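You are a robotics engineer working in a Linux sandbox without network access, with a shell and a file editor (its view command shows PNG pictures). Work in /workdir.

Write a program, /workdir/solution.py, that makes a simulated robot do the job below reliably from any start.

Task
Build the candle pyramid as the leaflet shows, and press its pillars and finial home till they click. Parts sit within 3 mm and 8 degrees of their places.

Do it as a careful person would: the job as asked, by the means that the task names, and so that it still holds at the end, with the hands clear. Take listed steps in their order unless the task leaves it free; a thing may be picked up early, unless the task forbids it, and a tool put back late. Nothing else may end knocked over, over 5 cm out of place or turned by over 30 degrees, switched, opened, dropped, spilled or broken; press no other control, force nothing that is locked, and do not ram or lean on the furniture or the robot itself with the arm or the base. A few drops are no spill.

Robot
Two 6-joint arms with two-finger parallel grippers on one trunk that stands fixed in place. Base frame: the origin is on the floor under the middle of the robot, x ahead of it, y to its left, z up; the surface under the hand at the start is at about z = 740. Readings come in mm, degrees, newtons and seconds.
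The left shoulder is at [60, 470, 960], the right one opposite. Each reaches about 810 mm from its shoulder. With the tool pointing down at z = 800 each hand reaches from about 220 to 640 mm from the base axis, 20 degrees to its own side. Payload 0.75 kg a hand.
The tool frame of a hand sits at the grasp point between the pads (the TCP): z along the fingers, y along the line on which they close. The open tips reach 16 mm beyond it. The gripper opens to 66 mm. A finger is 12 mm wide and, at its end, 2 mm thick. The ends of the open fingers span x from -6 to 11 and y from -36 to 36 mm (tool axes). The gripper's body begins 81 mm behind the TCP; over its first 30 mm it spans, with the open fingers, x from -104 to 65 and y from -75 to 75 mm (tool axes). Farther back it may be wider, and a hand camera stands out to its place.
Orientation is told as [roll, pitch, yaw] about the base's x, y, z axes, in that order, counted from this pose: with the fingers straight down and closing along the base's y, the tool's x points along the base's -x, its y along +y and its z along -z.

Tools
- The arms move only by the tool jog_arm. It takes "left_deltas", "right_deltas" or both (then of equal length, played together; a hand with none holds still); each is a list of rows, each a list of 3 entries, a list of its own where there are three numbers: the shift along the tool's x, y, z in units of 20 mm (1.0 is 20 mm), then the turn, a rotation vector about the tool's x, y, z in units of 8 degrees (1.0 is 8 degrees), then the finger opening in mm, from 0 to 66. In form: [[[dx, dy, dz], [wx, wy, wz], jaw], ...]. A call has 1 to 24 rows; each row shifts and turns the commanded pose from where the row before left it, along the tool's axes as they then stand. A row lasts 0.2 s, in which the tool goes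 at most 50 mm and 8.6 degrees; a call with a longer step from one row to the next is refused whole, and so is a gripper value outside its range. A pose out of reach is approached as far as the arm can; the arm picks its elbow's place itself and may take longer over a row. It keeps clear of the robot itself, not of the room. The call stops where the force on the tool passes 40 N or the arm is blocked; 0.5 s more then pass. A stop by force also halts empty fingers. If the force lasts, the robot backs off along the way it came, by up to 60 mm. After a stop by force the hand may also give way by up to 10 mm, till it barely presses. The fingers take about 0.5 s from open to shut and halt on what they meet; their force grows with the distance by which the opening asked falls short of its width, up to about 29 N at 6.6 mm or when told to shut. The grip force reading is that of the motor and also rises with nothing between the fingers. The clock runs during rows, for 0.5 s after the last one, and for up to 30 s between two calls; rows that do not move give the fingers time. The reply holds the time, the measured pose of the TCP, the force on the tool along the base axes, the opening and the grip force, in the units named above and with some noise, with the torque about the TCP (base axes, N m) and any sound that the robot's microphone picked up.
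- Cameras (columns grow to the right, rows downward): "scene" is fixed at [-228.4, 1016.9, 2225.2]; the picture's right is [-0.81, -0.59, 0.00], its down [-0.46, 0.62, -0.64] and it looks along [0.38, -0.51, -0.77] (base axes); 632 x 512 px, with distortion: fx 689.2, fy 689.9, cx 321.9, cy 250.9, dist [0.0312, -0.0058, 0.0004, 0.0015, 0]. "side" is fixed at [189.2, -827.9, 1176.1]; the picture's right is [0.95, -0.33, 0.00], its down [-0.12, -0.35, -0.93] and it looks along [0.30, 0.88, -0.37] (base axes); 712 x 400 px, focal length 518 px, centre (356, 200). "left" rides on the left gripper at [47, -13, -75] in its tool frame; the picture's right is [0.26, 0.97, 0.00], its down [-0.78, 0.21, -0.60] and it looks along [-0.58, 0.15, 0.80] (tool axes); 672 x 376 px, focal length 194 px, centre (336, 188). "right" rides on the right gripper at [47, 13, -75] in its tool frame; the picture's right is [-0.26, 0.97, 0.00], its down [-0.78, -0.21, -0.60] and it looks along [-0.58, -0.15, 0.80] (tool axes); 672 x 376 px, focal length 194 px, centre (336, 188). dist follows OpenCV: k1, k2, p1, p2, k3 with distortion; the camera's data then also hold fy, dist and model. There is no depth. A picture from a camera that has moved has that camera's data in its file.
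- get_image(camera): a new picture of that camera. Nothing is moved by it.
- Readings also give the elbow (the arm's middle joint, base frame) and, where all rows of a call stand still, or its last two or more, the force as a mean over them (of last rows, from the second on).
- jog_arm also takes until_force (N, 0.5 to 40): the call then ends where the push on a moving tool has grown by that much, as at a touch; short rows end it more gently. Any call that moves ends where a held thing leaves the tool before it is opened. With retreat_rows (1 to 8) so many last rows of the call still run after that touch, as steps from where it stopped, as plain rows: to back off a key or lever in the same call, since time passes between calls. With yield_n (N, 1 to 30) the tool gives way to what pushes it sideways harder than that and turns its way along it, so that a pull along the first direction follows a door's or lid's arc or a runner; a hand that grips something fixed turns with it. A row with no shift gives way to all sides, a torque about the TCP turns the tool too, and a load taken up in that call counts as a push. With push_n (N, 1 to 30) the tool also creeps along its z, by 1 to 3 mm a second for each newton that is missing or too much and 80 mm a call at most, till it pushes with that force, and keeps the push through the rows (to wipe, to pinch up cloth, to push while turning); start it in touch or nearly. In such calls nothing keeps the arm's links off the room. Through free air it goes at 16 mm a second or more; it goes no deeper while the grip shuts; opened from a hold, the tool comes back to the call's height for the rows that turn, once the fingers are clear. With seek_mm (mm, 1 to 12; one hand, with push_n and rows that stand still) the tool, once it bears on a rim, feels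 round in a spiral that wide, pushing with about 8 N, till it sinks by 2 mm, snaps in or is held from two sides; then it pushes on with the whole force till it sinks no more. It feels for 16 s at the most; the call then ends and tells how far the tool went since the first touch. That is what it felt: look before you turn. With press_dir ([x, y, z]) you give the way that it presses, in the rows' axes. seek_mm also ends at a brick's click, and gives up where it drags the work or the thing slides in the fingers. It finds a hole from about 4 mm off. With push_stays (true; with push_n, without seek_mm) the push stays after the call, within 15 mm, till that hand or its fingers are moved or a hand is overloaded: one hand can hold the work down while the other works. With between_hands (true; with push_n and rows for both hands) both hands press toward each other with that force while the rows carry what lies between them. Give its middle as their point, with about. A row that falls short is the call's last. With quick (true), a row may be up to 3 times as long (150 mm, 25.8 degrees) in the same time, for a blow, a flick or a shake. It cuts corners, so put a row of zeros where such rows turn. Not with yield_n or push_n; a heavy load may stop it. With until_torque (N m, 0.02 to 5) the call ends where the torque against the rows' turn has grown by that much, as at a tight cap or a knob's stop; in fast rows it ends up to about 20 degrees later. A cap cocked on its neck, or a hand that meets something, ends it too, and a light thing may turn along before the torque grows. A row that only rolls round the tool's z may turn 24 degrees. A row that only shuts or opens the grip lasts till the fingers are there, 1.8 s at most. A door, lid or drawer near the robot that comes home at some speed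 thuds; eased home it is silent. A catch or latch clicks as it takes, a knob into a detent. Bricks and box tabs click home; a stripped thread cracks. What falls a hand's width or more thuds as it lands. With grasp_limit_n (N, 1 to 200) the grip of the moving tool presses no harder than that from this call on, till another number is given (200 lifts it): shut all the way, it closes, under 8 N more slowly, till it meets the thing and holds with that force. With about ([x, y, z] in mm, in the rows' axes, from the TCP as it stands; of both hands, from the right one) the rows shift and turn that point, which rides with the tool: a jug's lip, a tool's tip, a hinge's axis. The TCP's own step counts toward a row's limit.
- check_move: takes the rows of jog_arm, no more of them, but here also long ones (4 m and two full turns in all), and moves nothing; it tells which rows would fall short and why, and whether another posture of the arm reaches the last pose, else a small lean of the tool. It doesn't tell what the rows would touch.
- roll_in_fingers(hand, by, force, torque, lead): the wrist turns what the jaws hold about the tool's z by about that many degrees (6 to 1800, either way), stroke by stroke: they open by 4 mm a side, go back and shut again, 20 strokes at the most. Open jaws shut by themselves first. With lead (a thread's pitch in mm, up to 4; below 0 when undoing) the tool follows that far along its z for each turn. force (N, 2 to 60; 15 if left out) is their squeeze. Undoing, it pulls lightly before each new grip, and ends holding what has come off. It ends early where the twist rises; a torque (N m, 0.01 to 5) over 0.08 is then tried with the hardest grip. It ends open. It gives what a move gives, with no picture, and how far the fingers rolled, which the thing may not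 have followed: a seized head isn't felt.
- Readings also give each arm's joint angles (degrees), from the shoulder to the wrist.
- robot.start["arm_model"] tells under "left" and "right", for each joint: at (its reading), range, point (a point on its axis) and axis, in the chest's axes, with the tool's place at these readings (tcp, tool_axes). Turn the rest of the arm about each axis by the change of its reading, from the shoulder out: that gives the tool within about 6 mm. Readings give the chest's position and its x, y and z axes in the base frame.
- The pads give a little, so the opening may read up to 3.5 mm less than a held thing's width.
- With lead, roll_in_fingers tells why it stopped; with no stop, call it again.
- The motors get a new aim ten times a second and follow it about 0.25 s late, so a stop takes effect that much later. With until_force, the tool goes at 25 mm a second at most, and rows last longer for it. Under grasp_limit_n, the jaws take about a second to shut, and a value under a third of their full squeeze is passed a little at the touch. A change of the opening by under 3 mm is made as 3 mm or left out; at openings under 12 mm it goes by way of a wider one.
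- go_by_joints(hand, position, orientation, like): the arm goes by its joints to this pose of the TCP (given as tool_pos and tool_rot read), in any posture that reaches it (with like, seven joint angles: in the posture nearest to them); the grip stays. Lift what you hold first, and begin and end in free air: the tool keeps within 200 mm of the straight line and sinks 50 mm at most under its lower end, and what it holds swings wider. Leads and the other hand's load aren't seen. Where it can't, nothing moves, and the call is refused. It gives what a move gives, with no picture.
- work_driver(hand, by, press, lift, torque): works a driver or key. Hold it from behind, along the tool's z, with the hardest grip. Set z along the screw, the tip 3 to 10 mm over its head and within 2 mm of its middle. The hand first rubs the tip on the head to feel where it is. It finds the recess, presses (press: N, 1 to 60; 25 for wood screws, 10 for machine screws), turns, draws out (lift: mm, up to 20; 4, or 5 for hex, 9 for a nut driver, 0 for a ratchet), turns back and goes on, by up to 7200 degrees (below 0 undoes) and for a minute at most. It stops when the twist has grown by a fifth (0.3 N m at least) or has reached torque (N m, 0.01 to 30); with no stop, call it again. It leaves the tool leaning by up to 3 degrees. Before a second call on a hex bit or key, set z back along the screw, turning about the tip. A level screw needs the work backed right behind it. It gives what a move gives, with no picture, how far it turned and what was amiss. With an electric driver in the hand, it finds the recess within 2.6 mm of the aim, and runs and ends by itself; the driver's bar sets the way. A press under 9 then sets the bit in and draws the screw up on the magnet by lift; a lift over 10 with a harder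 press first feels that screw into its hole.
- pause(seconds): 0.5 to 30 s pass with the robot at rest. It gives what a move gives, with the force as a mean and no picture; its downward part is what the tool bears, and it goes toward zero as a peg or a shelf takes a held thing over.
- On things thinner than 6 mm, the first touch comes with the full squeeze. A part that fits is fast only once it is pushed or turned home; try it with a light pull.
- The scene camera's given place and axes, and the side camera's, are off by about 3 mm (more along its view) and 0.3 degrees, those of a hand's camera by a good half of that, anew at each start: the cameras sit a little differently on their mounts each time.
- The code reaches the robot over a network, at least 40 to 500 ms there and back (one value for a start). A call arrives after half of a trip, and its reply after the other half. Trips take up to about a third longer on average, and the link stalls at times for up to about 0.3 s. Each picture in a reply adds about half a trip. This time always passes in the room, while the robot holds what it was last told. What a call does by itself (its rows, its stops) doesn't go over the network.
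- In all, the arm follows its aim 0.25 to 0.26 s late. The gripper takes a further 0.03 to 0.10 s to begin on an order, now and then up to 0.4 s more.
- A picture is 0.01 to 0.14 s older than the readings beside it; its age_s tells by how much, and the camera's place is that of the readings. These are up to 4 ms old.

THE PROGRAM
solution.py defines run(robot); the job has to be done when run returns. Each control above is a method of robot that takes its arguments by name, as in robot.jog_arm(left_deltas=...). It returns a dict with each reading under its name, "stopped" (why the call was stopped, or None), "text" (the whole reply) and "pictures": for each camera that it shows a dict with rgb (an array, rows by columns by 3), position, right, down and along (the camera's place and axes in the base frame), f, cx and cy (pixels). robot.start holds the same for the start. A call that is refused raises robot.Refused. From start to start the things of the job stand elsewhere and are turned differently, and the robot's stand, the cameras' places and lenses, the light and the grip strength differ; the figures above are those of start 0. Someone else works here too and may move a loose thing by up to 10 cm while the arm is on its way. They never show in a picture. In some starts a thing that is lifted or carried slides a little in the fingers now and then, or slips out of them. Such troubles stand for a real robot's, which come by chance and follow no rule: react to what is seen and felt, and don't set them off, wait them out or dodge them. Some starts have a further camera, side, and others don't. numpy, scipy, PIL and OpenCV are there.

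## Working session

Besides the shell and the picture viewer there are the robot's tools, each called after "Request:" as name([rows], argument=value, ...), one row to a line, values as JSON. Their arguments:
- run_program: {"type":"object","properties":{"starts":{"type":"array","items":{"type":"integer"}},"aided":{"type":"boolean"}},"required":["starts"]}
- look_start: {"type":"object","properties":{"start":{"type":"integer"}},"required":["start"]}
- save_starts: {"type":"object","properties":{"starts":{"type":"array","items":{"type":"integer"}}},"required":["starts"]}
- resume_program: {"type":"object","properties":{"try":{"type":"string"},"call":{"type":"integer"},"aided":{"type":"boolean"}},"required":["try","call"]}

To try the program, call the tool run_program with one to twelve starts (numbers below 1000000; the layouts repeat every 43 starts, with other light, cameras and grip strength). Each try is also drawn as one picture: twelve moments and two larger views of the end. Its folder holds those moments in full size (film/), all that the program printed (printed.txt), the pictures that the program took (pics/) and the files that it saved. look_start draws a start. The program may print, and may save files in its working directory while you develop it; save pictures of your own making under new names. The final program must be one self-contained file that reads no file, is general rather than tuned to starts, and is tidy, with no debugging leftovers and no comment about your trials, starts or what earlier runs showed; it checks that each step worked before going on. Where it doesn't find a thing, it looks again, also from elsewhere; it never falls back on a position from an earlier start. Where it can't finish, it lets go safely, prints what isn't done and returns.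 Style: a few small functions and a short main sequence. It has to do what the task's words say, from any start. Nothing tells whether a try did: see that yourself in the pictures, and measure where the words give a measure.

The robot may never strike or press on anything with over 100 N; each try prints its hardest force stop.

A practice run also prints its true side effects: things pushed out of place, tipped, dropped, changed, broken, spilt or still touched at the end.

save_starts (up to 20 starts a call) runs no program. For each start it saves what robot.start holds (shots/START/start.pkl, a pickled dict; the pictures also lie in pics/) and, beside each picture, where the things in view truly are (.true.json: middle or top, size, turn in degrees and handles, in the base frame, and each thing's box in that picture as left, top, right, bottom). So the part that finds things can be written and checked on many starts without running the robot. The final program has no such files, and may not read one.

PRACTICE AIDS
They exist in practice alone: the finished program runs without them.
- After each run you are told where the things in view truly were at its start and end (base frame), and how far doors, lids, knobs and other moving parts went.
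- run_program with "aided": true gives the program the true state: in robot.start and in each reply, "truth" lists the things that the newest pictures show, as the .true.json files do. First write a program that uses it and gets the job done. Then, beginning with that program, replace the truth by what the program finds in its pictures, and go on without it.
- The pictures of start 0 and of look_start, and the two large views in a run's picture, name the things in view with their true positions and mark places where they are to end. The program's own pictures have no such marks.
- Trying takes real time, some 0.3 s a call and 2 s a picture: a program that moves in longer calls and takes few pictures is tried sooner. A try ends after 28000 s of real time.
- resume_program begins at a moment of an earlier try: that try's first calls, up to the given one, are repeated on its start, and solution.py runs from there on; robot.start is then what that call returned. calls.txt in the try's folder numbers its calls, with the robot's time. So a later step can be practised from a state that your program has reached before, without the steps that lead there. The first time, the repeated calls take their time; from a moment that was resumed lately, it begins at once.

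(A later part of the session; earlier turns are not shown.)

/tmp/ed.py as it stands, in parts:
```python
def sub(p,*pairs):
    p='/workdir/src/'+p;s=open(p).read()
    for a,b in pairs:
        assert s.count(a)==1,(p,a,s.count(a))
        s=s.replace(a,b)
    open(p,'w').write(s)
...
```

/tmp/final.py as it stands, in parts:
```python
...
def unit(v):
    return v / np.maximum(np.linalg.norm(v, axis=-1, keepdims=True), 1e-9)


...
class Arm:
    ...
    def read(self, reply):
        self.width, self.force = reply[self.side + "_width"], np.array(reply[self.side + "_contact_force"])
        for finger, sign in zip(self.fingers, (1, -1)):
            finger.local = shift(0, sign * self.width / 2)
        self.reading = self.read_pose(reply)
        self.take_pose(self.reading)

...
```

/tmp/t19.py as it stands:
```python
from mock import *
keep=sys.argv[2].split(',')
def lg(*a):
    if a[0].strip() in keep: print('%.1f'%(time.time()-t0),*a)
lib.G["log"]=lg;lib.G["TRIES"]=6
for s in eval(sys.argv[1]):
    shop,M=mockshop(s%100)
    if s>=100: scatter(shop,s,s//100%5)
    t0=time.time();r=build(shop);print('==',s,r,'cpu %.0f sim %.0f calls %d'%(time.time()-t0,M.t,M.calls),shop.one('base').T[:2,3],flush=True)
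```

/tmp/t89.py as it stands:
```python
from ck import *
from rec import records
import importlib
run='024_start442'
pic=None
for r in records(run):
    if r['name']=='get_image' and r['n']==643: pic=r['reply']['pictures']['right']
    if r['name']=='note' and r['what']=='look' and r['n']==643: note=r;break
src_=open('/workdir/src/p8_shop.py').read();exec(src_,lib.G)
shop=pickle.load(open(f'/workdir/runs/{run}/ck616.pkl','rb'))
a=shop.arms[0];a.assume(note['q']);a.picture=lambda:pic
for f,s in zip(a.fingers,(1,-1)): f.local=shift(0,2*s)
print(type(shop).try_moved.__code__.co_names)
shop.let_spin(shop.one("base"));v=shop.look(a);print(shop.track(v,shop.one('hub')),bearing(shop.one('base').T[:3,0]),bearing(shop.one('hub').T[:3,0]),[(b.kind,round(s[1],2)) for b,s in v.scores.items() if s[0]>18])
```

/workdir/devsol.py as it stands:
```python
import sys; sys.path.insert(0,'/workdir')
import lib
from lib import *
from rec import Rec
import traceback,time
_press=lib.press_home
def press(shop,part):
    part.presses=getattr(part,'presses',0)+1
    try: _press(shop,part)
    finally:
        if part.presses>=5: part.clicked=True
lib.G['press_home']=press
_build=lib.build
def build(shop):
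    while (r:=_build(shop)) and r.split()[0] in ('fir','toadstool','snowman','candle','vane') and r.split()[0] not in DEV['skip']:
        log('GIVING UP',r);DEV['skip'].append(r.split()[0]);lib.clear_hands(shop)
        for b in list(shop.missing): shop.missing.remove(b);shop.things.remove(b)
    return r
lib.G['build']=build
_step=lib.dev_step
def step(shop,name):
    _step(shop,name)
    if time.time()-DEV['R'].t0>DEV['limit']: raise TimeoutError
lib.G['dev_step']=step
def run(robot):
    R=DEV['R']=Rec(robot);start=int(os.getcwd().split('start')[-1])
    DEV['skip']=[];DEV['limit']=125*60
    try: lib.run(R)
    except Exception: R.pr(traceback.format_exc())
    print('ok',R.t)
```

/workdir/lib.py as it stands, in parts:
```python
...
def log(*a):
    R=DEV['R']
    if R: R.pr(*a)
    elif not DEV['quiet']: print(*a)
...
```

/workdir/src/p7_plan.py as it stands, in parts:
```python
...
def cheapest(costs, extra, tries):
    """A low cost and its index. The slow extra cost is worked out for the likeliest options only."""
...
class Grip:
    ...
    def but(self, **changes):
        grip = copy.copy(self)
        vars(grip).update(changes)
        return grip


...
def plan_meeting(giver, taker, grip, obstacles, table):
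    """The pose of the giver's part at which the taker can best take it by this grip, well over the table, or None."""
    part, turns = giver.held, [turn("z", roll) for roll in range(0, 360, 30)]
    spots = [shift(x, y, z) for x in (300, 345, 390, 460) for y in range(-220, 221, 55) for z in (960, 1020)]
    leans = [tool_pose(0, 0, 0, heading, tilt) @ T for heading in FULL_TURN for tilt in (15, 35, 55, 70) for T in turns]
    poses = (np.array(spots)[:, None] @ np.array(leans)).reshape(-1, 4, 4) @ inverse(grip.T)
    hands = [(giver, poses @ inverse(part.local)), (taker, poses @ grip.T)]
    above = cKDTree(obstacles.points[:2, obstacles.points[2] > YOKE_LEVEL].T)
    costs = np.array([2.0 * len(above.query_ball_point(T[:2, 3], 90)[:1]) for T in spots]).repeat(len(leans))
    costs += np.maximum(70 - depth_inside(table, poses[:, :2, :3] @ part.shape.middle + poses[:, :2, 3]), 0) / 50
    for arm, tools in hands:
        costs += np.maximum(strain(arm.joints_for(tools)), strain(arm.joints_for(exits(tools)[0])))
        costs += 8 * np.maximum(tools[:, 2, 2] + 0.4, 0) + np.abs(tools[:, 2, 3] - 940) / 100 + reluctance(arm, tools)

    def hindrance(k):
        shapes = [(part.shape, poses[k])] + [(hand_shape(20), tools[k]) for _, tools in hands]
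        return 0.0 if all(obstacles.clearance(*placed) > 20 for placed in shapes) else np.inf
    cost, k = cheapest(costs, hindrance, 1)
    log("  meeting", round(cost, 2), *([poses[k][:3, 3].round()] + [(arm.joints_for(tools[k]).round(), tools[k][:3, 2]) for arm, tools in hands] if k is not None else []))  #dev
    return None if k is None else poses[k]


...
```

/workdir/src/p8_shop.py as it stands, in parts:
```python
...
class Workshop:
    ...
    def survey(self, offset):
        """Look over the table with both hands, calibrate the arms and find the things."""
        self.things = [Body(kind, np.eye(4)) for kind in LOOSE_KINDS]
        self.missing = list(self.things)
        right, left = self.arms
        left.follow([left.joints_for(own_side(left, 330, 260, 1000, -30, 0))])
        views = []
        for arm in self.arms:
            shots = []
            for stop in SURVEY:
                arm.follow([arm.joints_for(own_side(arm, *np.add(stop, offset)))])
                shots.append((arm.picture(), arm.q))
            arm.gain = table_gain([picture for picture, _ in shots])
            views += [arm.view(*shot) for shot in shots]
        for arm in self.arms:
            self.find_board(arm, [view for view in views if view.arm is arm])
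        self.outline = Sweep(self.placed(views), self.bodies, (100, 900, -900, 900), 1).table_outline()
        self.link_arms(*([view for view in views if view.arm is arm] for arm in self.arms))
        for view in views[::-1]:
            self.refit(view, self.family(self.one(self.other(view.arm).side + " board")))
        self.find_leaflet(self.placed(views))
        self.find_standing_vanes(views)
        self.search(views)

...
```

```bash
cd /tmp; export OMP_NUM_THREADS=1 OPENBLAS_NUM_THREADS=1; ls shop*.pkl | tr '\n' ' '; (python3 t19.py "[11,18,22,1,3]" "TROUBLE,rotor,handier,meeting,aside" > m1.txt 2>&1 &  python3 t19.py "[23,34,38,35,9]" "TROUBLE,rotor,handier,meeting,aside" > m2.txt 2>&1; wait); cut -c1-170 m1.txt m2.txt
```

```text
shop1.pkl shop10.pkl shop11.pkl shop12.pkl shop13.pkl shop14.pkl shop15.pkl shop16.pkl shop17.pkl shop18.pkl shop19.pkl shop2.pkl shop20.pkl shop21.pkl shop22.pkl shop23.pkl shop24.pkl shop25.pkl shop26.pkl shop27.pkl shop28.pkl shop29.pkl shop3.pkl shop30.pkl shop31.pkl shop32.pkl shop33.pkl shop34.pkl shop35.pkl shop36.pkl shop37.pkl shop38.pkl shop39.pkl shop4.pkl shop40.pkl shop41.pkl shop42.pkl shop5.pkl shop6.pkl shop7.pkl shop8.pkl shop9.pkl 15.1   meeting 1.97 [ 409. -208.  954.] (array([-54.,  50.,  53., -66.,  47.,  22.]), array([-0.17, -0.89, -0.42])) (array([ 14.,   6., 132.,  96.,  57., 134.]), array([ 
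30.1   meeting 1.41 [ 345. -169.  930.] (array([-72.,  45.,  58.,  40.,  36.,  94.]), array([ 0.56, -0.53, -0.63])) (array([  37.,   23.,   78.,   12.,   85., -145.]), ar
31.4   meeting 1.44 [ 395. -178.  938.] (array([ 17.,  29.,  85.,  58.,  92., 109.]), array([-0.45,  0.77, -0.45])) (array([-68.,  48.,  50.,  36.,  34., -70.]), array([ 
== 11 None cpu 35 sim 737 calls 337 [408.03  48.  ]
20.0   meeting 1.39 [ 341. -223.  916.] (array([-71.,  51.,  49.,  24.,  30.,  14.]), array([ 0.45, -0.67, -0.59])) (array([ 14.,   8., 119.,  69.,  61., 123.]), array([ 
21.2   meeting 1.75 [390. 210. 940.] (array([66., 49., 50., 15., 31., 62.]), array([ 0.21,  0.75, -0.63])) (array([-14.,   7., 119., -67.,  60., 120.]), array([-0.  , -0.
22.2   meeting 1.69 [ 367. -214.  954.] (array([-72.,  52.,  43.,  35.,  37., 134.]), array([ 0.56, -0.6 , -0.57])) (array([ 11.,  27.,  99.,  65.,  93., -41.]), array([-
27.2   meeting 2.49 [ 382. -212.  937.] (array([-60.,  46.,  53., -46.,  26.,  81.]), array([ 0.15, -0.88, -0.44])) (array([  16.,   28.,   87.,   49.,   97., -128.]), ar
48.6   handier finial [3, 16, 23, 27] 2.24 14.6
== 18 None cpu 51 sim 784 calls 356 [407.91 -11.86]
12.0   meeting 3.52 [412. 165. 954.] (array([ -9.,  30.,  95., -64.,  97.,  71.]), array([-0.51, -0.79, -0.33])) (array([ 69.,  46.,  64., -88.,  24.,   7.]), array([ 0.6
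18.8   rotor -30.0 3.0994735905876367
22.8   meeting 2.61 [ 349. -145.  910.] (array([-74.,  51.,  46.,  40.,  59., 112.]), array([ 0.67, -0.28, -0.69])) (array([ 28.,   5., 123.,  76.,  39., 137.]), array([ 
23.9   rotor 60.0 3.143044440036198
24.5   rotor 60.0 5.605146859540163
24.9   rotor 30.0 2.949526543218496
25.4   meeting 2.46 [ 395. -178.  938.] (array([ 15.,  27.,  92.,  68.,  88., 108.]), array([-0.35,  0.88, -0.31])) (array([-67.,  48.,  50.,  32.,  35., -73.]), array([ 
== 22 None cpu 29 sim 794 calls 365 [467.89  24.1 ]
21.3   rotor -60.0 2.0481337448099115
28.3   meeting 1.27 [364. 231. 947.] (array([ -36.,    4.,  106.,  -11.,   64., -108.]), array([ 0.06, -0.18, -0.98])) (array([ 75.,  49.,  47., -49.,  51.,   6.]), array
28.8   rotor -60.0 2.8279813913439265
34.4   rotor -60.0 5.270881498544899
34.8   meeting 1.7 [377. 215. 938.] (array([ 73.,  51.,  41., -55.,  49., -67.]), array([ 0.77,  0.45, -0.45])) (array([-17.,  27.,  88., -50.,  99.,  95.]), array([-0.58
50.5   handier finial [3, 19, 24, 27] 1.51 15.6
== 1 None cpu 53 sim 770 calls 356 [413.93 -23.95]
== 3 None cpu 29 sim 642 calls 306 [359.99  29.98]
14.4   handier fir [6, 8, 13, 24] inf None
== 23 None cpu 52 sim 677 calls 321 [359.81  54.28]
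23.6   rotor -30.0 2.149751921490812
27.2   rotor -30.0 2.270299549668745
49.6   handier finial [3, 18, 24, 27] 1.56 15.6
66.1   handier finial [3, 19, 24, 27] 7.21 15.6
== 34 None cpu 67 sim 723 calls 337 [407.82 -11.86]
17.2   rotor -60.0 3.3923613105631674
22.8   rotor 30.0 2.079016324050616
26.9   rotor -60.0 2.0641052215090996
29.2   rotor -60.0 2.546986898074696
30.6   rotor -60.0 2.689513756702722
30.8   aside [-5.25  1.32 -2.61]
30.8   aside [-4.87  1.41 -2.45]
== 38 None cpu 36 sim 754 calls 359 [407.94 -23.88]
24.8   meeting 1.37 [309. -48. 932.] (array([ -57.,   39.,   55.,  -20.,   72., -138.]), array([-0.17, -0.37, -0.92])) (array([ 76.,   6., 121., -73.,  48.,  22.]), array
25.5   meeting 2.28 [ 332. -178.  942.] (array([ 13.,  10., 126.,  90.,  66., 123.]), array([ 0.06,  0.96, -0.29])) (array([-59.,  45.,  56., -43.,  36.,  -3.]), array([-
== 35 None cpu 28 sim 703 calls 328 [354.02  78.  ]
8.5   meeting 1.42 [413. 164. 961.] (array([-14.,  33.,  90., -50.,  96., -93.]), array([-0.58, -0.69, -0.44])) (array([ 72.,  52.,  50., -73.,  41., -37.]), array([ 0.81
16.6   meeting 1.81 [328. 227. 937.] (array([ -40.,   17.,   92.,   -1.,   90., -105.]), array([-0.29,  0.15, -0.94])) (array([ 79.,  48.,  49., -50.,  53.,   7.]), array
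17.0   meeting 1.51 [ 355. -171.  937.] (array([ 15.,  17., 101.,  64.,  85.,  81.]), array([-0.37,  0.81, -0.44])) (array([-76.,  51.,  44.,  51.,  51., -69.]), array([ 
29.6   handier finial [3, 16, 23, 27] 2.27 14.6
== 9 None cpu 32 sim 740 calls 342 [408.02  24.  ]
```

```bash
cd /workdir; W=230 /tmp/lg 024 447 712 730 zzzz | grep -v "moved?"; echo; W=230 /tmp/lg 024 451 508 522 zzzz | grep -v "moved?"; echo;  W=230 /tmp/lg 024 451 620 650 zzzz | grep -v "moved?"; echo; W=200 /tmp/lg 024 444 585 632 zzzz | grep -v "moved?"
```

```text
712 at [0. 0. 3.6] [1.81 -0.02 2.37 0.24 -0.34 -0.29] [5.5 5.4 1.]
713 at [0. 0. 3.2] [0.13 -0.09 -1.39 0.13 -0.12 0.07] [0.4 0.5 1.7]
714 at [0. -0. -4.] [-0.4 0.43 -0.76 0.03 0.26 -0.15] [-0.5 -0.8 0.7]
715 at [0. -0. -8.5] [0.72 0.41 2.29 0.23 -0.13 -0.15] [4.9 5.8 0.6]
716 at [0. -0. -17.5] [1.34 0.13 1.88 0.13 -0.33 -0.17] [-0.4 -0.8 5.1]
719 left (112, 0.43) True
719 SITS vane [-0.06 -0.23 0.19 1.66]
719 STEP finial 1
719 stand up 4.73 ('left', array([-0., 0., 31.]), array([-0.85, 0.33, -0.41]))
722 near finial (92, 0.27) [-11.79 -9.69 -33.72 0.5 0.27 0.35]
722 twin finial 0.77 0.32 -1.04
724 near finial (108, 0.63) [-7.47 -4.16 -14.32 3.03 2.12 -0.13]
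724 TROUBLE finial 1 out of reach
725 STEP finial 1
725 stand up 12.42 ('left', array([-0., 0., 31.]), array([-0.83, 0.42, -0.37]))
725 handier finial [3, 17, 24, 27] 0.55 14.6
727 near finial (93, 0.51) [-1.86 1.46 -34.14 -2.23 -1.78 0.52]
727 twin finial 0.69 0.46 -0.37
729 near finial (104, 0.55) [0.61 -0.44 -15.3 -4.16 0.3 0.02]
730 close [1.55 -1.32 0.62 0.15 -0.1 0.13]

508 at [0. 0. 4.] [1.69 0.3 -4.16 0.2 0.35 0.14] [0.3 0.5 1.3]
509 held (44, 0.40) [-0.02 0.01 -0.13 -0.06 -0.14 0.01] 3.7 (149, 0.58)
510 at [0. 0. 3.6] [0.43 0.07 -0.34 0.24 0.08 -0.01] [0.7 -0.4 -2.6]
511 at [0. -0. -4.] [0.34 -0.98 2.41 -0.11 -0.13 -0.07] [3.3 -8. 1.]
512 at [0. -0. -8.5] [0.49 -0.7 0.99 -0.26 -0.14 0.18] [3.7 -8.2 0.9]
513 at [0. -0. -17.5] [0.8 -1.42 2.6 -0.4 -0.27 -0.18] [1.6 -5.1 11.6]
516 left (151, 0.43) True
516 SITS vane [-0.18 0.13 0.69 1.55]
516 STEP vane 6
516 PASS 250 5.23 ('left', 10, array([-0. , -1.5, -9.]), array([-0.04, 0.29, -0.96]), 3)
516 turns 12.1 {}
516 PLAN vane left 12.15 [9.5 0.8 13.8] [-0. 0.54 -0.84] [-20. 35. 118. -132. 19. -16.]
516 PASS 1586 3.68 ('left', 19, array([15. , 0. , 9.4]), array([-0.04, 0.29, -0.96]), 3)
518 near vane (260, 0.27) [-0.14 9.89 -33.57 0.04 0.06 -0.02]
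518 twin vane 0.61 0.48 -0.28
518 TROUBLE vane 6 out of reach
520 STEP vane 6
520 PASS 250 inf None
520 turns 9.8 {}
520 PLAN vane left 9.81 [9.5 0.8 13.8] [-0. 0.45 -0.89] [-20. 34. 109. -67. 17. 95.]
520 PASS 1586 3.99 ('left', 19, array([15. , 0. , 9.4]), array([0.1 , 0.42, -0.9]), 3)

620 at [0. 0. 3.6] [0.54 0.1 -1.03 0.1 -0.16 0.24] [2.7 -6.7 1.]
621 at [0. 0. -4.] [-0.08 -0.58 -1.07 -0.11 -0.07 -0.17] [0.5 -1.2 3.4]
622 at [0. 0. -11.5] [1.54 -2.73 5.75 -0.75 -0.4 -0.05] [0.1 -1.7 12.6]
625 left (71, 0.51) True
625 SITS finial [-0. 0.03 2.07 0.06]
625 STEP the click of finial 1
625 PRESS finial left 1.03 [0.02 0.14 -0.99] [-55. 32. 58. -9. 85. -16.]
627 near finial (53, 0.33) [-4.3 -2.83 -33.36 -0.01 -0.12 -0.32]
629 near finial (55, 0.30) [-1.68 -1.96 -16.01 0.11 -0.07 0.01]
630 close [0.79 -0.71 -1.13 0.02 0.09 0.19]
631 width 6.8 6.067062398123426
632 >> stopped in row 3 (left hand): the held thing left the tool; the commanded pose is now the measured one stopped in row 3 (left hand): the held thing left the tool; the commanded pose is now the measured one
632 TROUBLE the click of finial 1 stopped in row 3 (left hand): the held thing left the tool; the commanded pose is now the measured one
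634 astray [0.11 0.68 -0.21 0.05 0.37 0.03]
634 STEP the click of finial 1
634 PRESS finial left 1.03 [-0.09 -0.11 -0.99] [-62. 33. 56. 6. 88. 9.]
636 near finial (55, 0.27) [3.43 -0.6 -34.69 1.07 -0.15 0.61]
638 near finial (63, 0.24) [1.32 0.59 -17.73 0.12 -0.06 0.07]
639 close [0.3 -1.69 3.02 0.26 0.51 0.01]
640 close [0.48 -0.1 2.27 0.17 0.41 -0.01]
641 width 4.4 2.774532771405461
642 push 8 bend [-0. 0.9 0.62 -0.2 0.1 -0.] force [0.2 1.9 10.4] moved [-0.2 1.21 -1.95 0.38 0.13 -0.1] dq [0.02 0.04 0.3 0.06 0.04 0.13] 5.3
643 push 14 bend [-0. 1.58 1.09 -0.34 0.17 -0.] force [-0.6 -0.2 17.2] moved [-0.31 1.11 -3.06 0.35 0.22 -0.11] dq [0.04 0.07 0.09 -0.04 0.24 0.19] 6.1
644 >> None heard: snap
644 push 20 bend [-0. 2.26 1.55 -0.49 0.24 -0.] force [-0.5 1.2 24.1] moved [-0.12 0.31 -4.97 0.19 0.05 0.08] dq [-0.01 0.11 0.18 0.04 -0.08 -0.1] 7.1
645 >> stopped in row 4 (left hand): the held thing left the tool; the commanded pose is now the measured one stopped in row 4 (left hand): the held thing left the tool; the commanded pose is now the measured one
645 TROUBLE the click of finial 1 stopped in row 4 (left hand): the held thing left the tool; the commanded pose is now the measured one
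647 astray [-0.05 0.87 -0.6 0.1 0.77 -0.13]

585 at [0. 0. 4.] [-0.64 -0.01 -1.3 0.31 0.13 0.16] [4.5 -5.2 -0.4]
586 held (42, 0.30) [0.17 0.18 -0.04 0.16 -0.16 -0.34] 4.0 (129, 0.58)
587 at [0. 0. 3.6] [-0.71 0.2 -0.69 0.2 -0.1 0.3] [4.3 -5.7 0.7]
588 at [0. 0. 3.2] [0.75 -2.97 2.71 -0.51 -0.42 0.16] [-2.5 4.2 -0.3]
589 at [0. 0. 3.2] [-0.92 -0.62 -0.06 0.02 -0.01 0.08] [0.7 -1.8 0.8]
590 at [0. 0. 3.2] [-0.53 -0.19 -0.2 0.15 0.03 -0.02] [-0.8 0.2 -0.2]
591 at [-0. 0. -4.] [-0.55 0.55 -2.01 0.1 0.15 -0.09] [-0.6 -0.1 1.4]
592 at [-0. 0. -8.5] [-0.73 0.84 -2.71 0.1 0.15 -0.06] [-0.2 -0.7 0.8]
593 at [-0. 0. -17.5] [0.69 -0.8 2.55 -0.43 -0.25 0.16] [-1.5 0.3 12.5]
596 left (142, 0.48) True
596 SITS vane [-0.09 -0.26 0.43 1.63]
596 STEP finial 1
596 stand up inf None
596 handier finial [4, 16, 25, 27] 2.1 14.6
598 doubted ('finial', 88, 0.15)
598 near finial (88, 0.15) [4.42 4.8 -33.8 0.06 0.28 0.13]
598 twin finial 0.34 0.22 -0.86
598 TROUBLE finial 1 it isn't where it was
604 twin finial 0.57 0.43 -0.52
604 found finial [572. 200. 748.] [1. -0.01 -0.01]
604 STEP finial 1
604 stand up inf None
604 handier finial [4, 16, 25, 27] 3.33 10.6
606 near finial (94, 0.33) [0.14 -3.56 -34.12 -1.01 0.09 -1.72]
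606 twin finial 0.53 0.24 -0.98
608 near finial (107, 0.32) [2.07 -0.34 -12.39 -0.55 -1.19 0.45]
609 close [0.95 -1.35 -1.61 0.38 0. -0.09]
610 close [0.6 -0.52 -0.59 -0.01 -0.1 0.02]
611 width 9.6 10.6
613 held (65, 0.29) [-0.09 0.24 -0.39 0.33 -1.57 -1.15] 9.6 None
613 carry 3 [-29. 27. 126. 40. 47. 122.]
616 held (67, 0.24) [0.04 0.07 -0.14 -0.28 0.82 0.55] 9.6 None
622 left (89, 0.23) False
622 TROUBLE finial 1 it didn't stay where it was put
628 twin finial 0.58 0.45 -0.43
628 found finial [363. 420. 749.] [1. 0.01 0.09]
628 STEP finial 1
628 stand up 1.48 ('left', array([0., 0., 31.]), array([-0.69, -0.01, -0.72]))
630 near finial (93, 0.35) [-27.24 0.45 -26.72 -0.43 2.53 0.24]
630 twin finial 0.57 0.26 -1.16
632 near finial (103, 0.35) [-11.61 0.13 -10.27 0.66 0.97 -0.13]
```

```bash
cd /workdir; cat > /tmp/chk.py <<'E'
import sys,dis,builtins,types,ast,re
path=sys.argv[1];text=open(path).read();code=compile(text,path,'exec');ns={'__name__':'x'};exec(code,ns)
def walk(c):
    yield c
    for k in c.co_consts:
        if isinstance(k,types.CodeType): yield from walk(k)
used=set()
for c in walk(code):
    for i in dis.get_instructions(c):
        if i.opname in ('LOAD_GLOBAL','LOAD_NAME'):
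            used.add(i.argval)
            if i.argval not in ns and not hasattr(builtins,i.argval) and c.co_name[0].islower(): print('undefined',i.argval,c.co_name)
print('unused globals',[n for n in ns if n not in used and not n.startswith('__')])
tree=ast.parse(text);attrs={n.attr for n in ast.walk(tree) if isinstance(n,ast.Attribute) and isinstance(n.ctx,ast.Load)}
print('unused methods',[f.name for c in tree.body if isinstance(c,ast.ClassDef) for f in c.body if isinstance(f,ast.FunctionDef) and f.name not in attrs and not f.name.startswith('__')])
print('unread attrs',{n.attr for n in ast.walk(tree) if isinstance(n,ast.Attribute) and isinstance(n.ctx,ast.Store)}-attrs)
for f in ast.walk(tree):
    if isinstance(f,ast.FunctionDef):
        st={n.id for n in ast.walk(f) if isinstance(n,ast.Name) and isinstance(n.ctx,ast.Store)}|{a.arg for a in f.args.args};ld={n.id for n in ast.walk(f) if isinstance(n,ast.Name) and isinstance(n.ctx,ast.Load)}
        if st-ld-{'_','self'}: print('unused local',f.name,st-ld-{'_','self'})
L=text.split('\n');print(len(L),'lines',len(text),'bytes; long lines',[(i+1,len(l)) for i,l in enumerate(L) if len(l)>132])
print('longest functions',sorted([(f.end_lineno-f.lineno+1,f.name) for f in ast.walk(tree) if isinstance(f,ast.FunctionDef)])[-8:])
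E
python3 build.py /tmp/final.py && python3 /tmp/chk.py /tmp/final.py
```

```text
unused globals ['run']
unused methods []
unread attrs {'source', '__dict__'}
unused local friction_band {'pitch'}
unused local plan_meeting {'cost'}
unused local survey {'right'}
2630 lines 129346 bytes; long lines [(1257, 138), (1269, 135), (1393, 136)]
longest functions [(23, 'survey'), (24, 'look_across'), (25, 'cast'), (26, 'hand_over'), (26, 'put_in'), (29, 'guesses'), (31, 'refine'), (37, 'thread')]
```

```bash
cd /workdir; grep -n "\.source\|__dict__" src/*.py; sed -n '1257p;1269p;1393p' /tmp/final.py; grep -n "pitch" src/p5_arm.py
```

```text
src/p4_view.py:146:        points, tangents, self.source = (np.concatenate(column) for column in zip(*outlines))
src/p4_view.py:162:        self.__dict__ = {name: value[mask] for name, value in vars(self).items()}
ROOT_GRIPS = [Grip(shift(x, 0, 12.5), lean, 5, abs(lean - 14) / 25 + x / 20, 9.5, spare=10) for x in (6, 10) for lean in range(-6, 39, 4)]
END_GRIPS = [Grip(shift(9.5, 0.8, 13.8) @ turn("z", 90 * sign), sign * lean, 29, 3 + abs(lean - 39) / 20, 15.6, spare=10).but(play=1.5)
    costs = [grip.cost + 4 * max(grip.T[0, 2], 0) + max(angle_between(grip.T[:3, 2], hold.held[:3, 2]) - 110, 0) / 15 for grip in grips]
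56:    _, _, elbow, wrist, pitch, _, tool = joint_frames(q)
```

```bash
cd /workdir; cat src/p4_view.py; cat src/p2_shapes.py
```

```text
# ---------------------------------------------------------------- pictures

SAMPLE_GAP = 2.5
LIT_TABLE = np.array([175, 185, 162])
TABLE_MIDDLE, TABLE_REACH = (510, 0), (280, 660)
SEARCH = np.arange(-8.0, 8.1, 0.5)


def colour_features(rgb):
    r, g, b = np.moveaxis(np.log(rgb + 10.0), -1, 0)
    return np.stack([(r + g + b) / 3, r - g, b - g], -1)


def colour_table():
    """For 64 levels of red, green and blue: how well each colour class explains them (0 to 1)."""
    features = colour_features(np.moveaxis(np.mgrid[2:256:4, 2:256:4, 2:256:4], 0, -1).reshape(-1, 3))
    fit = np.zeros((len(features), BLACK + 1), np.float32)
    for colour, mean, root in COLOURS:
        z = (features - mean) @ np.array(root)
        fit[:, colour] += abs(np.linalg.det(root)) * (1 + (z * z).sum(1) / 6) ** -4.5
    return (fit / (fit.max(1, keepdims=True) + 0.01)) ** 0.7


def lenient_table():
    """The colour table for the two sides of an edge: wood may shine, and holes and the room may have any colour."""
    fit = np.c_[COLOUR_FIT, np.full(len(COLOUR_FIT), 0.55, np.float32)]
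    fit[:, HOLE] = np.maximum(fit[:, HOLE], 0.5)
    for colour, like, share in ((BLADE, WHITE, 0.6), (WOOD, BLADE, 0.7), (ROOM, TABLE, 1)):
        fit[:, colour] = np.maximum(fit[:, colour], share * fit[:, like])
    return fit


def table_gain(pictures):
    """The colour gain that gives the lit table, which fills most of the work area, its usual colour."""
    spots, samples = np.mgrid[280:680:6, -600:600:6, TABLE_Z:TABLE_Z + 1].reshape(3, -1).T, []
    for view in map(View, pictures):
        uv = view.project(spots)
        u, v = uv[view.inside(uv) & (np.linalg.norm(spots - view.T[:3, 3], axis=1) < 450)].astype(int).T
        samples.append(view.rgb[v, u])
    rgb = np.vstack(samples)
    rgb = rgb[colour_features(rgb)[:, 0] > 4.5]
    chroma = colour_features(rgb)[:, 1:]
    table = rgb[np.linalg.norm(chroma - np.median(chroma, 0), axis=1) < 0.08]
    low, high = np.percentile(table.sum(1), (50, 85))
    return LIT_TABLE / np.median(table[(table.sum(1) >= low) & (table.sum(1) <= high)], 0)


def camera_pose(picture):
    axes = np.array([picture[k] for k in ("right", "down", "along")]).T
    return pose(picture["position"], Rotation.from_matrix(axes).as_matrix())


class View:
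    """One picture of a hand camera, and the camera's pose."""

    def __init__(self, picture, gain=1.0):
        self.rgb = picture["rgb"].astype(np.float32) * np.float32(gain)
        self.f, self.centre = picture["f"], np.array([picture["cx"], picture["cy"]]) - PIXEL_OFFSET
        self.size = np.array(self.rgb.shape[1::-1])
        self.T = camera_pose(picture)
        level = np.minimum(cv2.GaussianBlur(self.rgb, (0, 0), 0.6), 255).astype(np.int32) // 4
        self.code = (level[..., 0] * 64 + level[..., 1]) * 64 + level[..., 2]

    def pixels(self, points):
        """Pixels of points in the camera's frame."""
        return self.centre + self.f * points[..., :2] / np.maximum(points[..., 2:], 1.0)

    def project(self, points):
        return self.pixels(apply(inverse(self.T), points))

    def rays(self, uv):
        return np.c_[(uv - self.centre) / self.f, np.ones(len(uv))] @ self.T[:3, :3].T

    def inside(self, uv, margin=2):
        return ((uv > margin) & (uv < self.size - 1 - margin)).all(-1)

    def agreement(self, uv, colour, lenient=False):
        """How well the pixels at uv show these colours (0 to 1)."""
        u, v = (np.clip(uv[..., k] + 0.5, 0, self.size[k] - 1).astype(int) for k in (0, 1))
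        return (LENIENT_FIT if lenient else COLOUR_FIT)[self.code[v, u], colour]

    def cast(self, uv, bodies):
        """What the model shows at these pixels: depth, body index (-1: none), colour and normal."""
        rays = self.rays(uv)
        depth = np.where(rays[:, 2] < -0.01, (TABLE_Z - 0.3 - self.T[2, 3]) / np.minimum(rays[:, 2], -0.01), 1e5)
        owner, colour, normal = np.full(len(uv), -1), np.full(len(uv), TABLE), np.tile(UP, (len(uv), 1))
        for i, body in enumerate(bodies):
            corners = apply(inverse(self.T) @ body.T, body.shape.corners)
            box = self.pixels(corners)
            low, high = box.min(1), box.max(1)
            behind = corners[..., 2].min(1) < 1
            low[behind], high[behind] = -1e9, 1e9
            near = np.flatnonzero(((uv > low.min(0)) & (uv < high.max(0))).all(1))
            if not len(near):
                continue
            origin, local = apply(inverse(body.T), self.T[:3, 3]), rays[near] @ body.T[:3, :3]
            u, v = uv[near].T
            within = (u > low[:, :1]) & (u < high[:, :1]) & (v > low[:, 1:]) & (v < high[:, 1:])
            for k in np.flatnonzero(within.any(1)):
                t, n = body.shape.cast(origin, local[within[k]], k)
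                index = near[within[k]]
                closer = t < depth[index]
                index = index[closer]
                depth[index], owner[index], colour[index] = t[closer], i, body.shape.colours[k]
                normal[index] = n[closer] @ body.T[:3, :3].T
        return depth, owner, colour, normal

    def paint(self, bodies):
        """A quick picture of the colours that the model expects."""
        canvas = np.full(self.code.shape, TABLE, np.uint8)
        solids = [(colour, apply(body.T, rings.reshape(-1, 3))) for body in bodies for colour, rings in body.shape.solids]
        for colour, points in sorted(solids, key=lambda solid: solid[1][:, 2].max()):
            points = apply(inverse(self.T), points)
            if points[:, 2].max() > 5:
                hull = cv2.convexHull(np.clip(self.pixels(points) * 4, -1e5, 1e5).astype(np.int32))
                cv2.fillConvexPoly(canvas, hull, int(colour), shift=2)
        return canvas

    def outline(self, body):
        """Evenly spaced points on a body's silhouette and creases, with their directions (camera frame)."""
        T = inverse(self.T) @ body.T
        a, b, first, second = np.moveaxis(body.shape.edges, 1, 0)
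        eye = inverse(T)[:3, 3] - a
        front = np.c_[(eye * first).sum(1), (eye * second).sum(1)] > 0
        index = np.flatnonzero((front[:, 0] != front[:, 1]) | (front[:, 0] & body.shape.sharp))
        a, b = apply(T, a[index]), apply(T, b[index])
        pieces = np.ceil(np.linalg.norm(b - a, axis=1) / 10 + 1e-9).astype(int)
        edge = np.repeat(np.arange(len(index)), pieces)
        start = (np.arange(len(edge)) - (np.cumsum(pieces) - pieces)[edge]) / pieces[edge]
        p, q = (a[edge] + (b - a)[edge] * s[:, None] for s in (start, start + 1 / pieces[edge]))
        seen = (np.minimum(p[:, 2], q[:, 2]) > 15) & (self.inside(self.pixels(p)) | self.inside(self.pixels(q)))
        ends = np.r_[0, np.cumsum(np.linalg.norm(self.pixels(q) - self.pixels(p), axis=1) * seen)]
        at = np.arange(SAMPLE_GAP / 2, ends[-1], SAMPLE_GAP)
        piece = np.searchsorted(ends, at) - 1
        edge = edge[piece]
        along = start[piece] + (at - ends[piece]) / np.diff(ends)[piece] / pieces[edge]
        return a[edge] + (b - a)[edge] * along[:, None], unit(b - a)[edge], np.c_[index[edge], along]


class Edges:
    """The edges of some bodies that the model expects to be visible in a view."""

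    def __init__(self, view, bodies, wanted):
        outlines = [view.outline(bodies[i]) for i in wanted]
        self.body = np.repeat(wanted, [len(o[0]) for o in outlines])
        points, tangents, self.source = (np.concatenate(column) for column in zip(*outlines))
        self.uv, self.depth, self.points = view.pixels(points), points[:, 2], apply(view.T, points)
        self.across = unit((view.pixels(points + 0.1 * tangents) - self.uv)[:, ::-1] * [1, -1])
        self.keep(view.inside(self.uv, 4) & (view.cast(self.uv, bodies)[0] > self.depth - 0.4))
        sides = np.concatenate([self.uv - 0.9 * self.across, self.uv + 0.9 * self.across])
        depth, owner, colour, normal = view.cast(sides, bodies)
        ground = view.T[:2, 3] + view.rays(sides)[:, :2] * depth[:, None]
        colour[(owner < 0) & (np.abs(ground - TABLE_MIDDLE) > TABLE_REACH).any(1)] = ROOM
        owner, colour, normal = (x.reshape(2, len(self.uv), *x.shape[1:]) for x in (owner, colour, normal))
        self.colour, self.owner, self.lit = colour.T, owner.T, normal[1, :, 2] - normal[0, :, 2]
        crease = ((normal[0] * normal[1]).sum(1) < 0.6) & (colour[0] != BLACK)
        self.keep(((colour[0] != colour[1]) | crease) & (self.owner == self.body[:, None]).any(1))
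        finger = np.array([body.kind.endswith("finger") for body in bodies] + [False])
        self.keep(finger[self.body] | ~finger[self.owner].any(1))

    def keep(self, mask):
        self.__dict__ = {name: value[mask] for name, value in vars(self).items()}

    def evidence(self, view, scale=1.0):
        """For each edge and each offset across it: how much the picture looks like this edge there."""
        scale = np.reshape(scale, (-1, 1))
        across = (scale * self.across)[:, None]
        uv = (self.uv[:, None] + SEARCH[:, None] * across).astype(np.float32)
        along = (0.8 * across[..., ::-1] * [1, -1]).astype(np.float32)
        line = sum(cv2.remap(view.rgb, uv + k * along, None, cv2.INTER_CUBIC, borderMode=cv2.BORDER_REPLICATE)
                   for k in (-1, 0, 1)) / 3
        change = line[:, 3:] + line[:, 2:-1] - line[:, 1:-2] - line[:, :-3]
        slope = np.linalg.norm(change, axis=2) / 3
        left, peak, right = slope[:, :-2], slope[:, 1:-1], slope[:, 2:]
        is_peak = (peak >= left) & (peak > right)
        offset = SEARCH[2:-3] + 0.25 + 0.25 * (left - right) / np.minimum(left - 2 * peak + right, -1e-6) * is_peak
        contrast = peak / (line[:, 2:-3].mean(2) + 50)
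        strength = is_peak * contrast ** 2 / (contrast ** 2 + 0.1 ** 2)
        for side, sign in enumerate((-1, 1)):
            beside = self.uv[:, None] + (offset + 1.4 * sign)[..., None] * across
            strength *= 0.06 + view.agreement(beside, self.colour[:, side, None], lenient=True)
        same = self.colour[:, 0] == self.colour[:, 1]
        brighter = np.where(same, np.tanh(3 * self.lit), np.tanh(4 * np.diff(LIGHTNESS[self.colour])[:, 0]))
        brighter *= (self.colour != ROOM).all(1)
        agrees = brighter[:, None] * change[:, 1:-1].sum(2) / (3 ** 1.5 * peak + 1e-6)
        return offset * scale, strength * np.clip(0.8 + agrees, 0.05, 1) * np.where(same, 0.6, 1)[:, None]

    def pull(self, view):
        """Pixels by which each edge moves across itself per mm that its point moves in the base frame."""
        tilt = -(self.across * (self.uv - view.centre)).sum(1) / view.f
        return view.f / self.depth[:, None] * np.c_[self.across, tilt] @ view.T[:3, :3].T

    def jacobian(self, view, centre):
        """Pixels per mm and degree of a step of the edges' body about this centre."""
        pull = self.pull(view)
        return np.c_[pull, np.cross(self.points - centre, pull) * np.pi / 180]


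def soft_match(offset, strength, expected, sigma):
    """The likeliest miss of each edge from its expected offset, and the trust in it."""
    miss = offset - expected[:, None]
    weight = strength * np.exp(-0.5 * (miss / np.reshape(sigma, (-1, 1))) ** 2)
    total = weight.sum(1)
    return (weight * miss).sum(1) / (total + 1e-9), total / (total + 0.15)


# ---------------------------------------------------------------- shapes

TABLE, BOARD, WOOD, BLADE, WHITE, RED, GREEN, BRASS, HOLE, BLACK, ROOM = range(11)


def turned(colour, *profile, at=(0, 0)):
    """A convex solid of revolution from (z, radius) pairs."""
    n = 8 * int(np.clip(round(max(r for _, r in profile) ** 0.5 * 0.8), 2, 8))
    a = np.arange(n) * 2 * np.pi / n
    grow = 2 / (1 + math.cos(np.pi / n))
    rings = [np.c_[at[0] + grow * r * np.cos(a), at[1] + grow * r * np.sin(a), 0 * a + z] for z, r in profile]
    return [(colour, np.array(rings))]


def rod(colour, z0, z1, radius, at=(0, 0)):
    return turned(colour, (z0, radius), (z1, radius), at=at)


def socket(colour, z0, z1, radius, bore, at=(0, 0)):
    return rod(colour, z0, z1, radius, at) + rod(HOLE, z1, z1 + 0.05, bore, at)


def stack(colour, *levels):
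    """A convex solid from rectangles (z, x0, x1, y0, y1)."""
    rings = [[(x0, y0, z), (x1, y0, z), (x1, y1, z), (x0, y1, z)] for z, x0, x1, y0, y1 in levels]
    return [(colour, np.array(rings, float))]


def block(colour, x0, x1, y0, y1, z0, z1):
    return stack(colour, (z0, x0, x1, y0, y1), (z1, x0, x1, y0, y1))


def leaf(colour, thickness, *outline):
    """A flat convex solid that is symmetric about x, from (x, half width) pairs."""
    ring = [(x, -w) for x, w in outline] + [(x, w) for x, w in outline[::-1]]
    return [(colour, np.array([[(x, y, z) for x, y in ring] for z in (-thickness / 2, thickness / 2)]))]


def copies(solids, poses):
    return [(colour, apply(T, rings)) for T in poses for colour, rings in solids]


def mirrored(solids):
    return [(colour, rings[:, ::-1] * [1, -1, 1]) for colour, rings in solids]


class Shape:
    """Convex solids with the face planes and edges that are needed to draw them."""

    def __init__(self, solids):
        self.solids = solids
        self.colours = np.array([colour for colour, _ in solids])
        self.planes, edges = [], []
        for _, rings in solids:
            after = np.roll(rings, -1, 1)
            side = unit(np.cross(after[:-1] - rings[:-1] + after[1:] - rings[1:], rings[1:] - rings[:-1]))
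            cap = np.ones_like(rings[:1]) * unit(np.cross(rings[0], after[0]).sum(0))
            faces = np.concatenate([-cap, side, cap])
            normals = np.vstack([-cap[0, 0], cap[0, 0], *side])
            anchors = np.vstack([rings[0, 0], rings[-1, 0], *rings[:-1]])
            self.planes.append((normals, (normals * anchors).sum(1)))
            edges.append(np.stack([rings, after, faces[:-1], faces[1:]], 2).reshape(-1, 4, 3))
            edges.append(np.stack([rings[:-1], rings[1:], side, np.roll(side, 1, 1)], 2).reshape(-1, 4, 3))
        self.edges = np.concatenate(edges)
        self.sharp = (self.edges[:, 2] * self.edges[:, 3]).sum(1) < 0.75
        low = np.array([rings.min((0, 1)) for _, rings in solids])
        high = np.array([rings.max((0, 1)) for _, rings in solids])
        self.corners = np.stack([np.where(pick, high, low) for pick in np.ndindex(2, 2, 2)], 1)
        self.middle = (low.min(0) + high.max(0)) / 2
        self.vertices = np.vstack([rings.reshape(-1, 3) for _, rings in solids])
        self.radius = np.linalg.norm(self.vertices - self.middle, axis=1).max()
        self.low, self.high = low, high

    def gaps(self, points, limit=15.0):
        """About how far each point lies outside the shape, up to a limit; below zero inside."""
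        def within(xyz, low, high):
            inner = (xyz > (low - limit)[:, None]) & (xyz < (high + limit)[:, None])
            return np.flatnonzero(inner[0] & inner[1] & inner[2])
        gap = np.full(len(points), float(limit))
        near = within(points.T, self.low.min(0), self.high.max(0))
        xyz = np.ascontiguousarray(points.T[:, near])
        for low, high, (normals, offsets) in zip(self.low, self.high, self.planes if len(near) else []):
            index = within(xyz, low, high)
            gap[near[index]] = np.minimum(gap[near[index]], (normals @ xyz[:, index] - offsets[:, None]).max(0))
        return gap

    @functools.cache
    def skin(self, spacing):
        """Points on the surface about this far apart, and their colours."""
        points, colours = [], []
        for colour, rings in self.solids:
            rings = np.concatenate([rings[:1].mean(1, keepdims=True) + 0 * rings[:1], rings,
                                    rings[-1:].mean(1, keepdims=True) + 0 * rings[:1]])
            for a, b in zip(rings, rings[1:]):
                up = np.linspace(0, 1, 2 + int(2 * np.linalg.norm(b - a, axis=1).max() / spacing))[:, None, None]
                ring = a + up * (b - a)
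                side = np.roll(ring, -1, 1) - ring
                along = np.linspace(0, 1, 2 + int(2 * np.linalg.norm(side, axis=2).max() / spacing))[:-1]
                points.append((ring + along[:, None, None, None] * side).reshape(-1, 3))
                colours.append(np.full(len(points[-1]), colour))
        points, colours = np.vstack(points), np.concatenate(colours)
        index = np.unique(np.round(points / spacing) @ [1, 1e3, 1e6], return_index=True)[1]
        index = index[self.gaps(points[index], 1) > -0.2]
        return points[index], colours[index]

    def cast(self, origin, rays, k):
        """Distance along each ray to solid k (inf for a miss) and the normal there."""
        normals, offsets = self.planes[k]
        slope = rays @ normals.T + 1e-12
        t = (offsets - normals @ origin) / slope
        entries = np.where(slope < 0, t, -np.inf)
        face = entries.argmax(1)
        enter = entries[np.arange(len(rays)), face]
        hit = (enter < np.where(slope > 0, t, np.inf).min(1)) & (enter > 0)
        return np.where(hit, enter, np.inf), normals[face]
```

```bash
cd /workdir; cat > /tmp/e3.py <<'E'
from ed import *
sub('p4_view.py',('points, tangents, self.source = ','points, tangents = '),(', unit(b - a)[edge], np.c_[index[edge], along]',', unit(b - a)[edge]'))
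sub('p5_arm.py',('_, _, elbow, wrist, pitch, _, tool =','_, _, elbow, wrist, _, _, tool ='))
sub('p7_plan.py',('''    cost, k = cheapest(costs, hindrance, 1)
    log("  meeting", round(cost, 2),''','''    k = cheapest(costs, hindrance, 1)[1]
    log("  meeting", k is not None and round(costs[k], 2),'''),
('9.5, spare=10) for x in (6, 10) for lean','9.5, spare=10)\n              for x in (6, 10) for lean'),
('''sign * lean, 29, 3 + abs(lean - 39) / 20, 15.6, spare=10).but(play=1.5)
             for sign''','''sign * lean, 29, 3 + abs(lean - 39) / 20, 15.6,
                  spare=10).but(play=1.5) for sign'''),
('- 110, 0) / 15 for grip in grips]','- 110, 0) / 15\n             for grip in grips]'))
sub('p8_shop.py',('        right, left = self.arms\n','        left = self.arms[1]\n'))
E
cd /tmp; python3 e3.py; cd /workdir; python3 build.py /tmp/final.py && python3 /tmp/chk.py /tmp/final.py; cd /tmp; python3 t19.py "[35]" "TROUBLE,meeting" | cut -c1-80; python3 t89.py | tail -2; rm -rf /tmp/src_025; cp -r /workdir/src /tmp/src_025; cp /workdir/devsol.py /workdir/solution.py
```

```text
unused globals ['run']
unused methods []
unread attrs {'__dict__'}
2632 lines 129327 bytes; long lines []
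longest functions [(23, 'survey'), (24, 'look_across'), (25, 'cast'), (26, 'hand_over'), (26, 'put_in'), (29, 'guesses'), (31, 'refine'), (37, 'thread')]
34.5   meeting 1.37 [309. -48. 932.] (array([ -57.,   39.,   55.,  -20.,   72., 
35.2   meeting 2.28 [ 332. -178.  942.] (array([ 13.,  10., 126.,  90.,  66., 12
== 35 None cpu 39 sim 703 calls 328 [354.02  78.  ]
moved? vane 46.0 0.18 -> 0.4 YES [ 0.28  0.74 -0.09 -3.56  0.34 -0.43]
True 94.38193366491085 -101.17096966679732 [('vane', 0.47), ('other finger', 0.26), ('vane', 0.37), ('vane', 0.29), ('yoke', 0.58), ('hub', 0.36), ('finger', 0.14), ('vane', 0.4), ('left board', 0.66), ('base', 0.41), ('vane', 0.51)]
```

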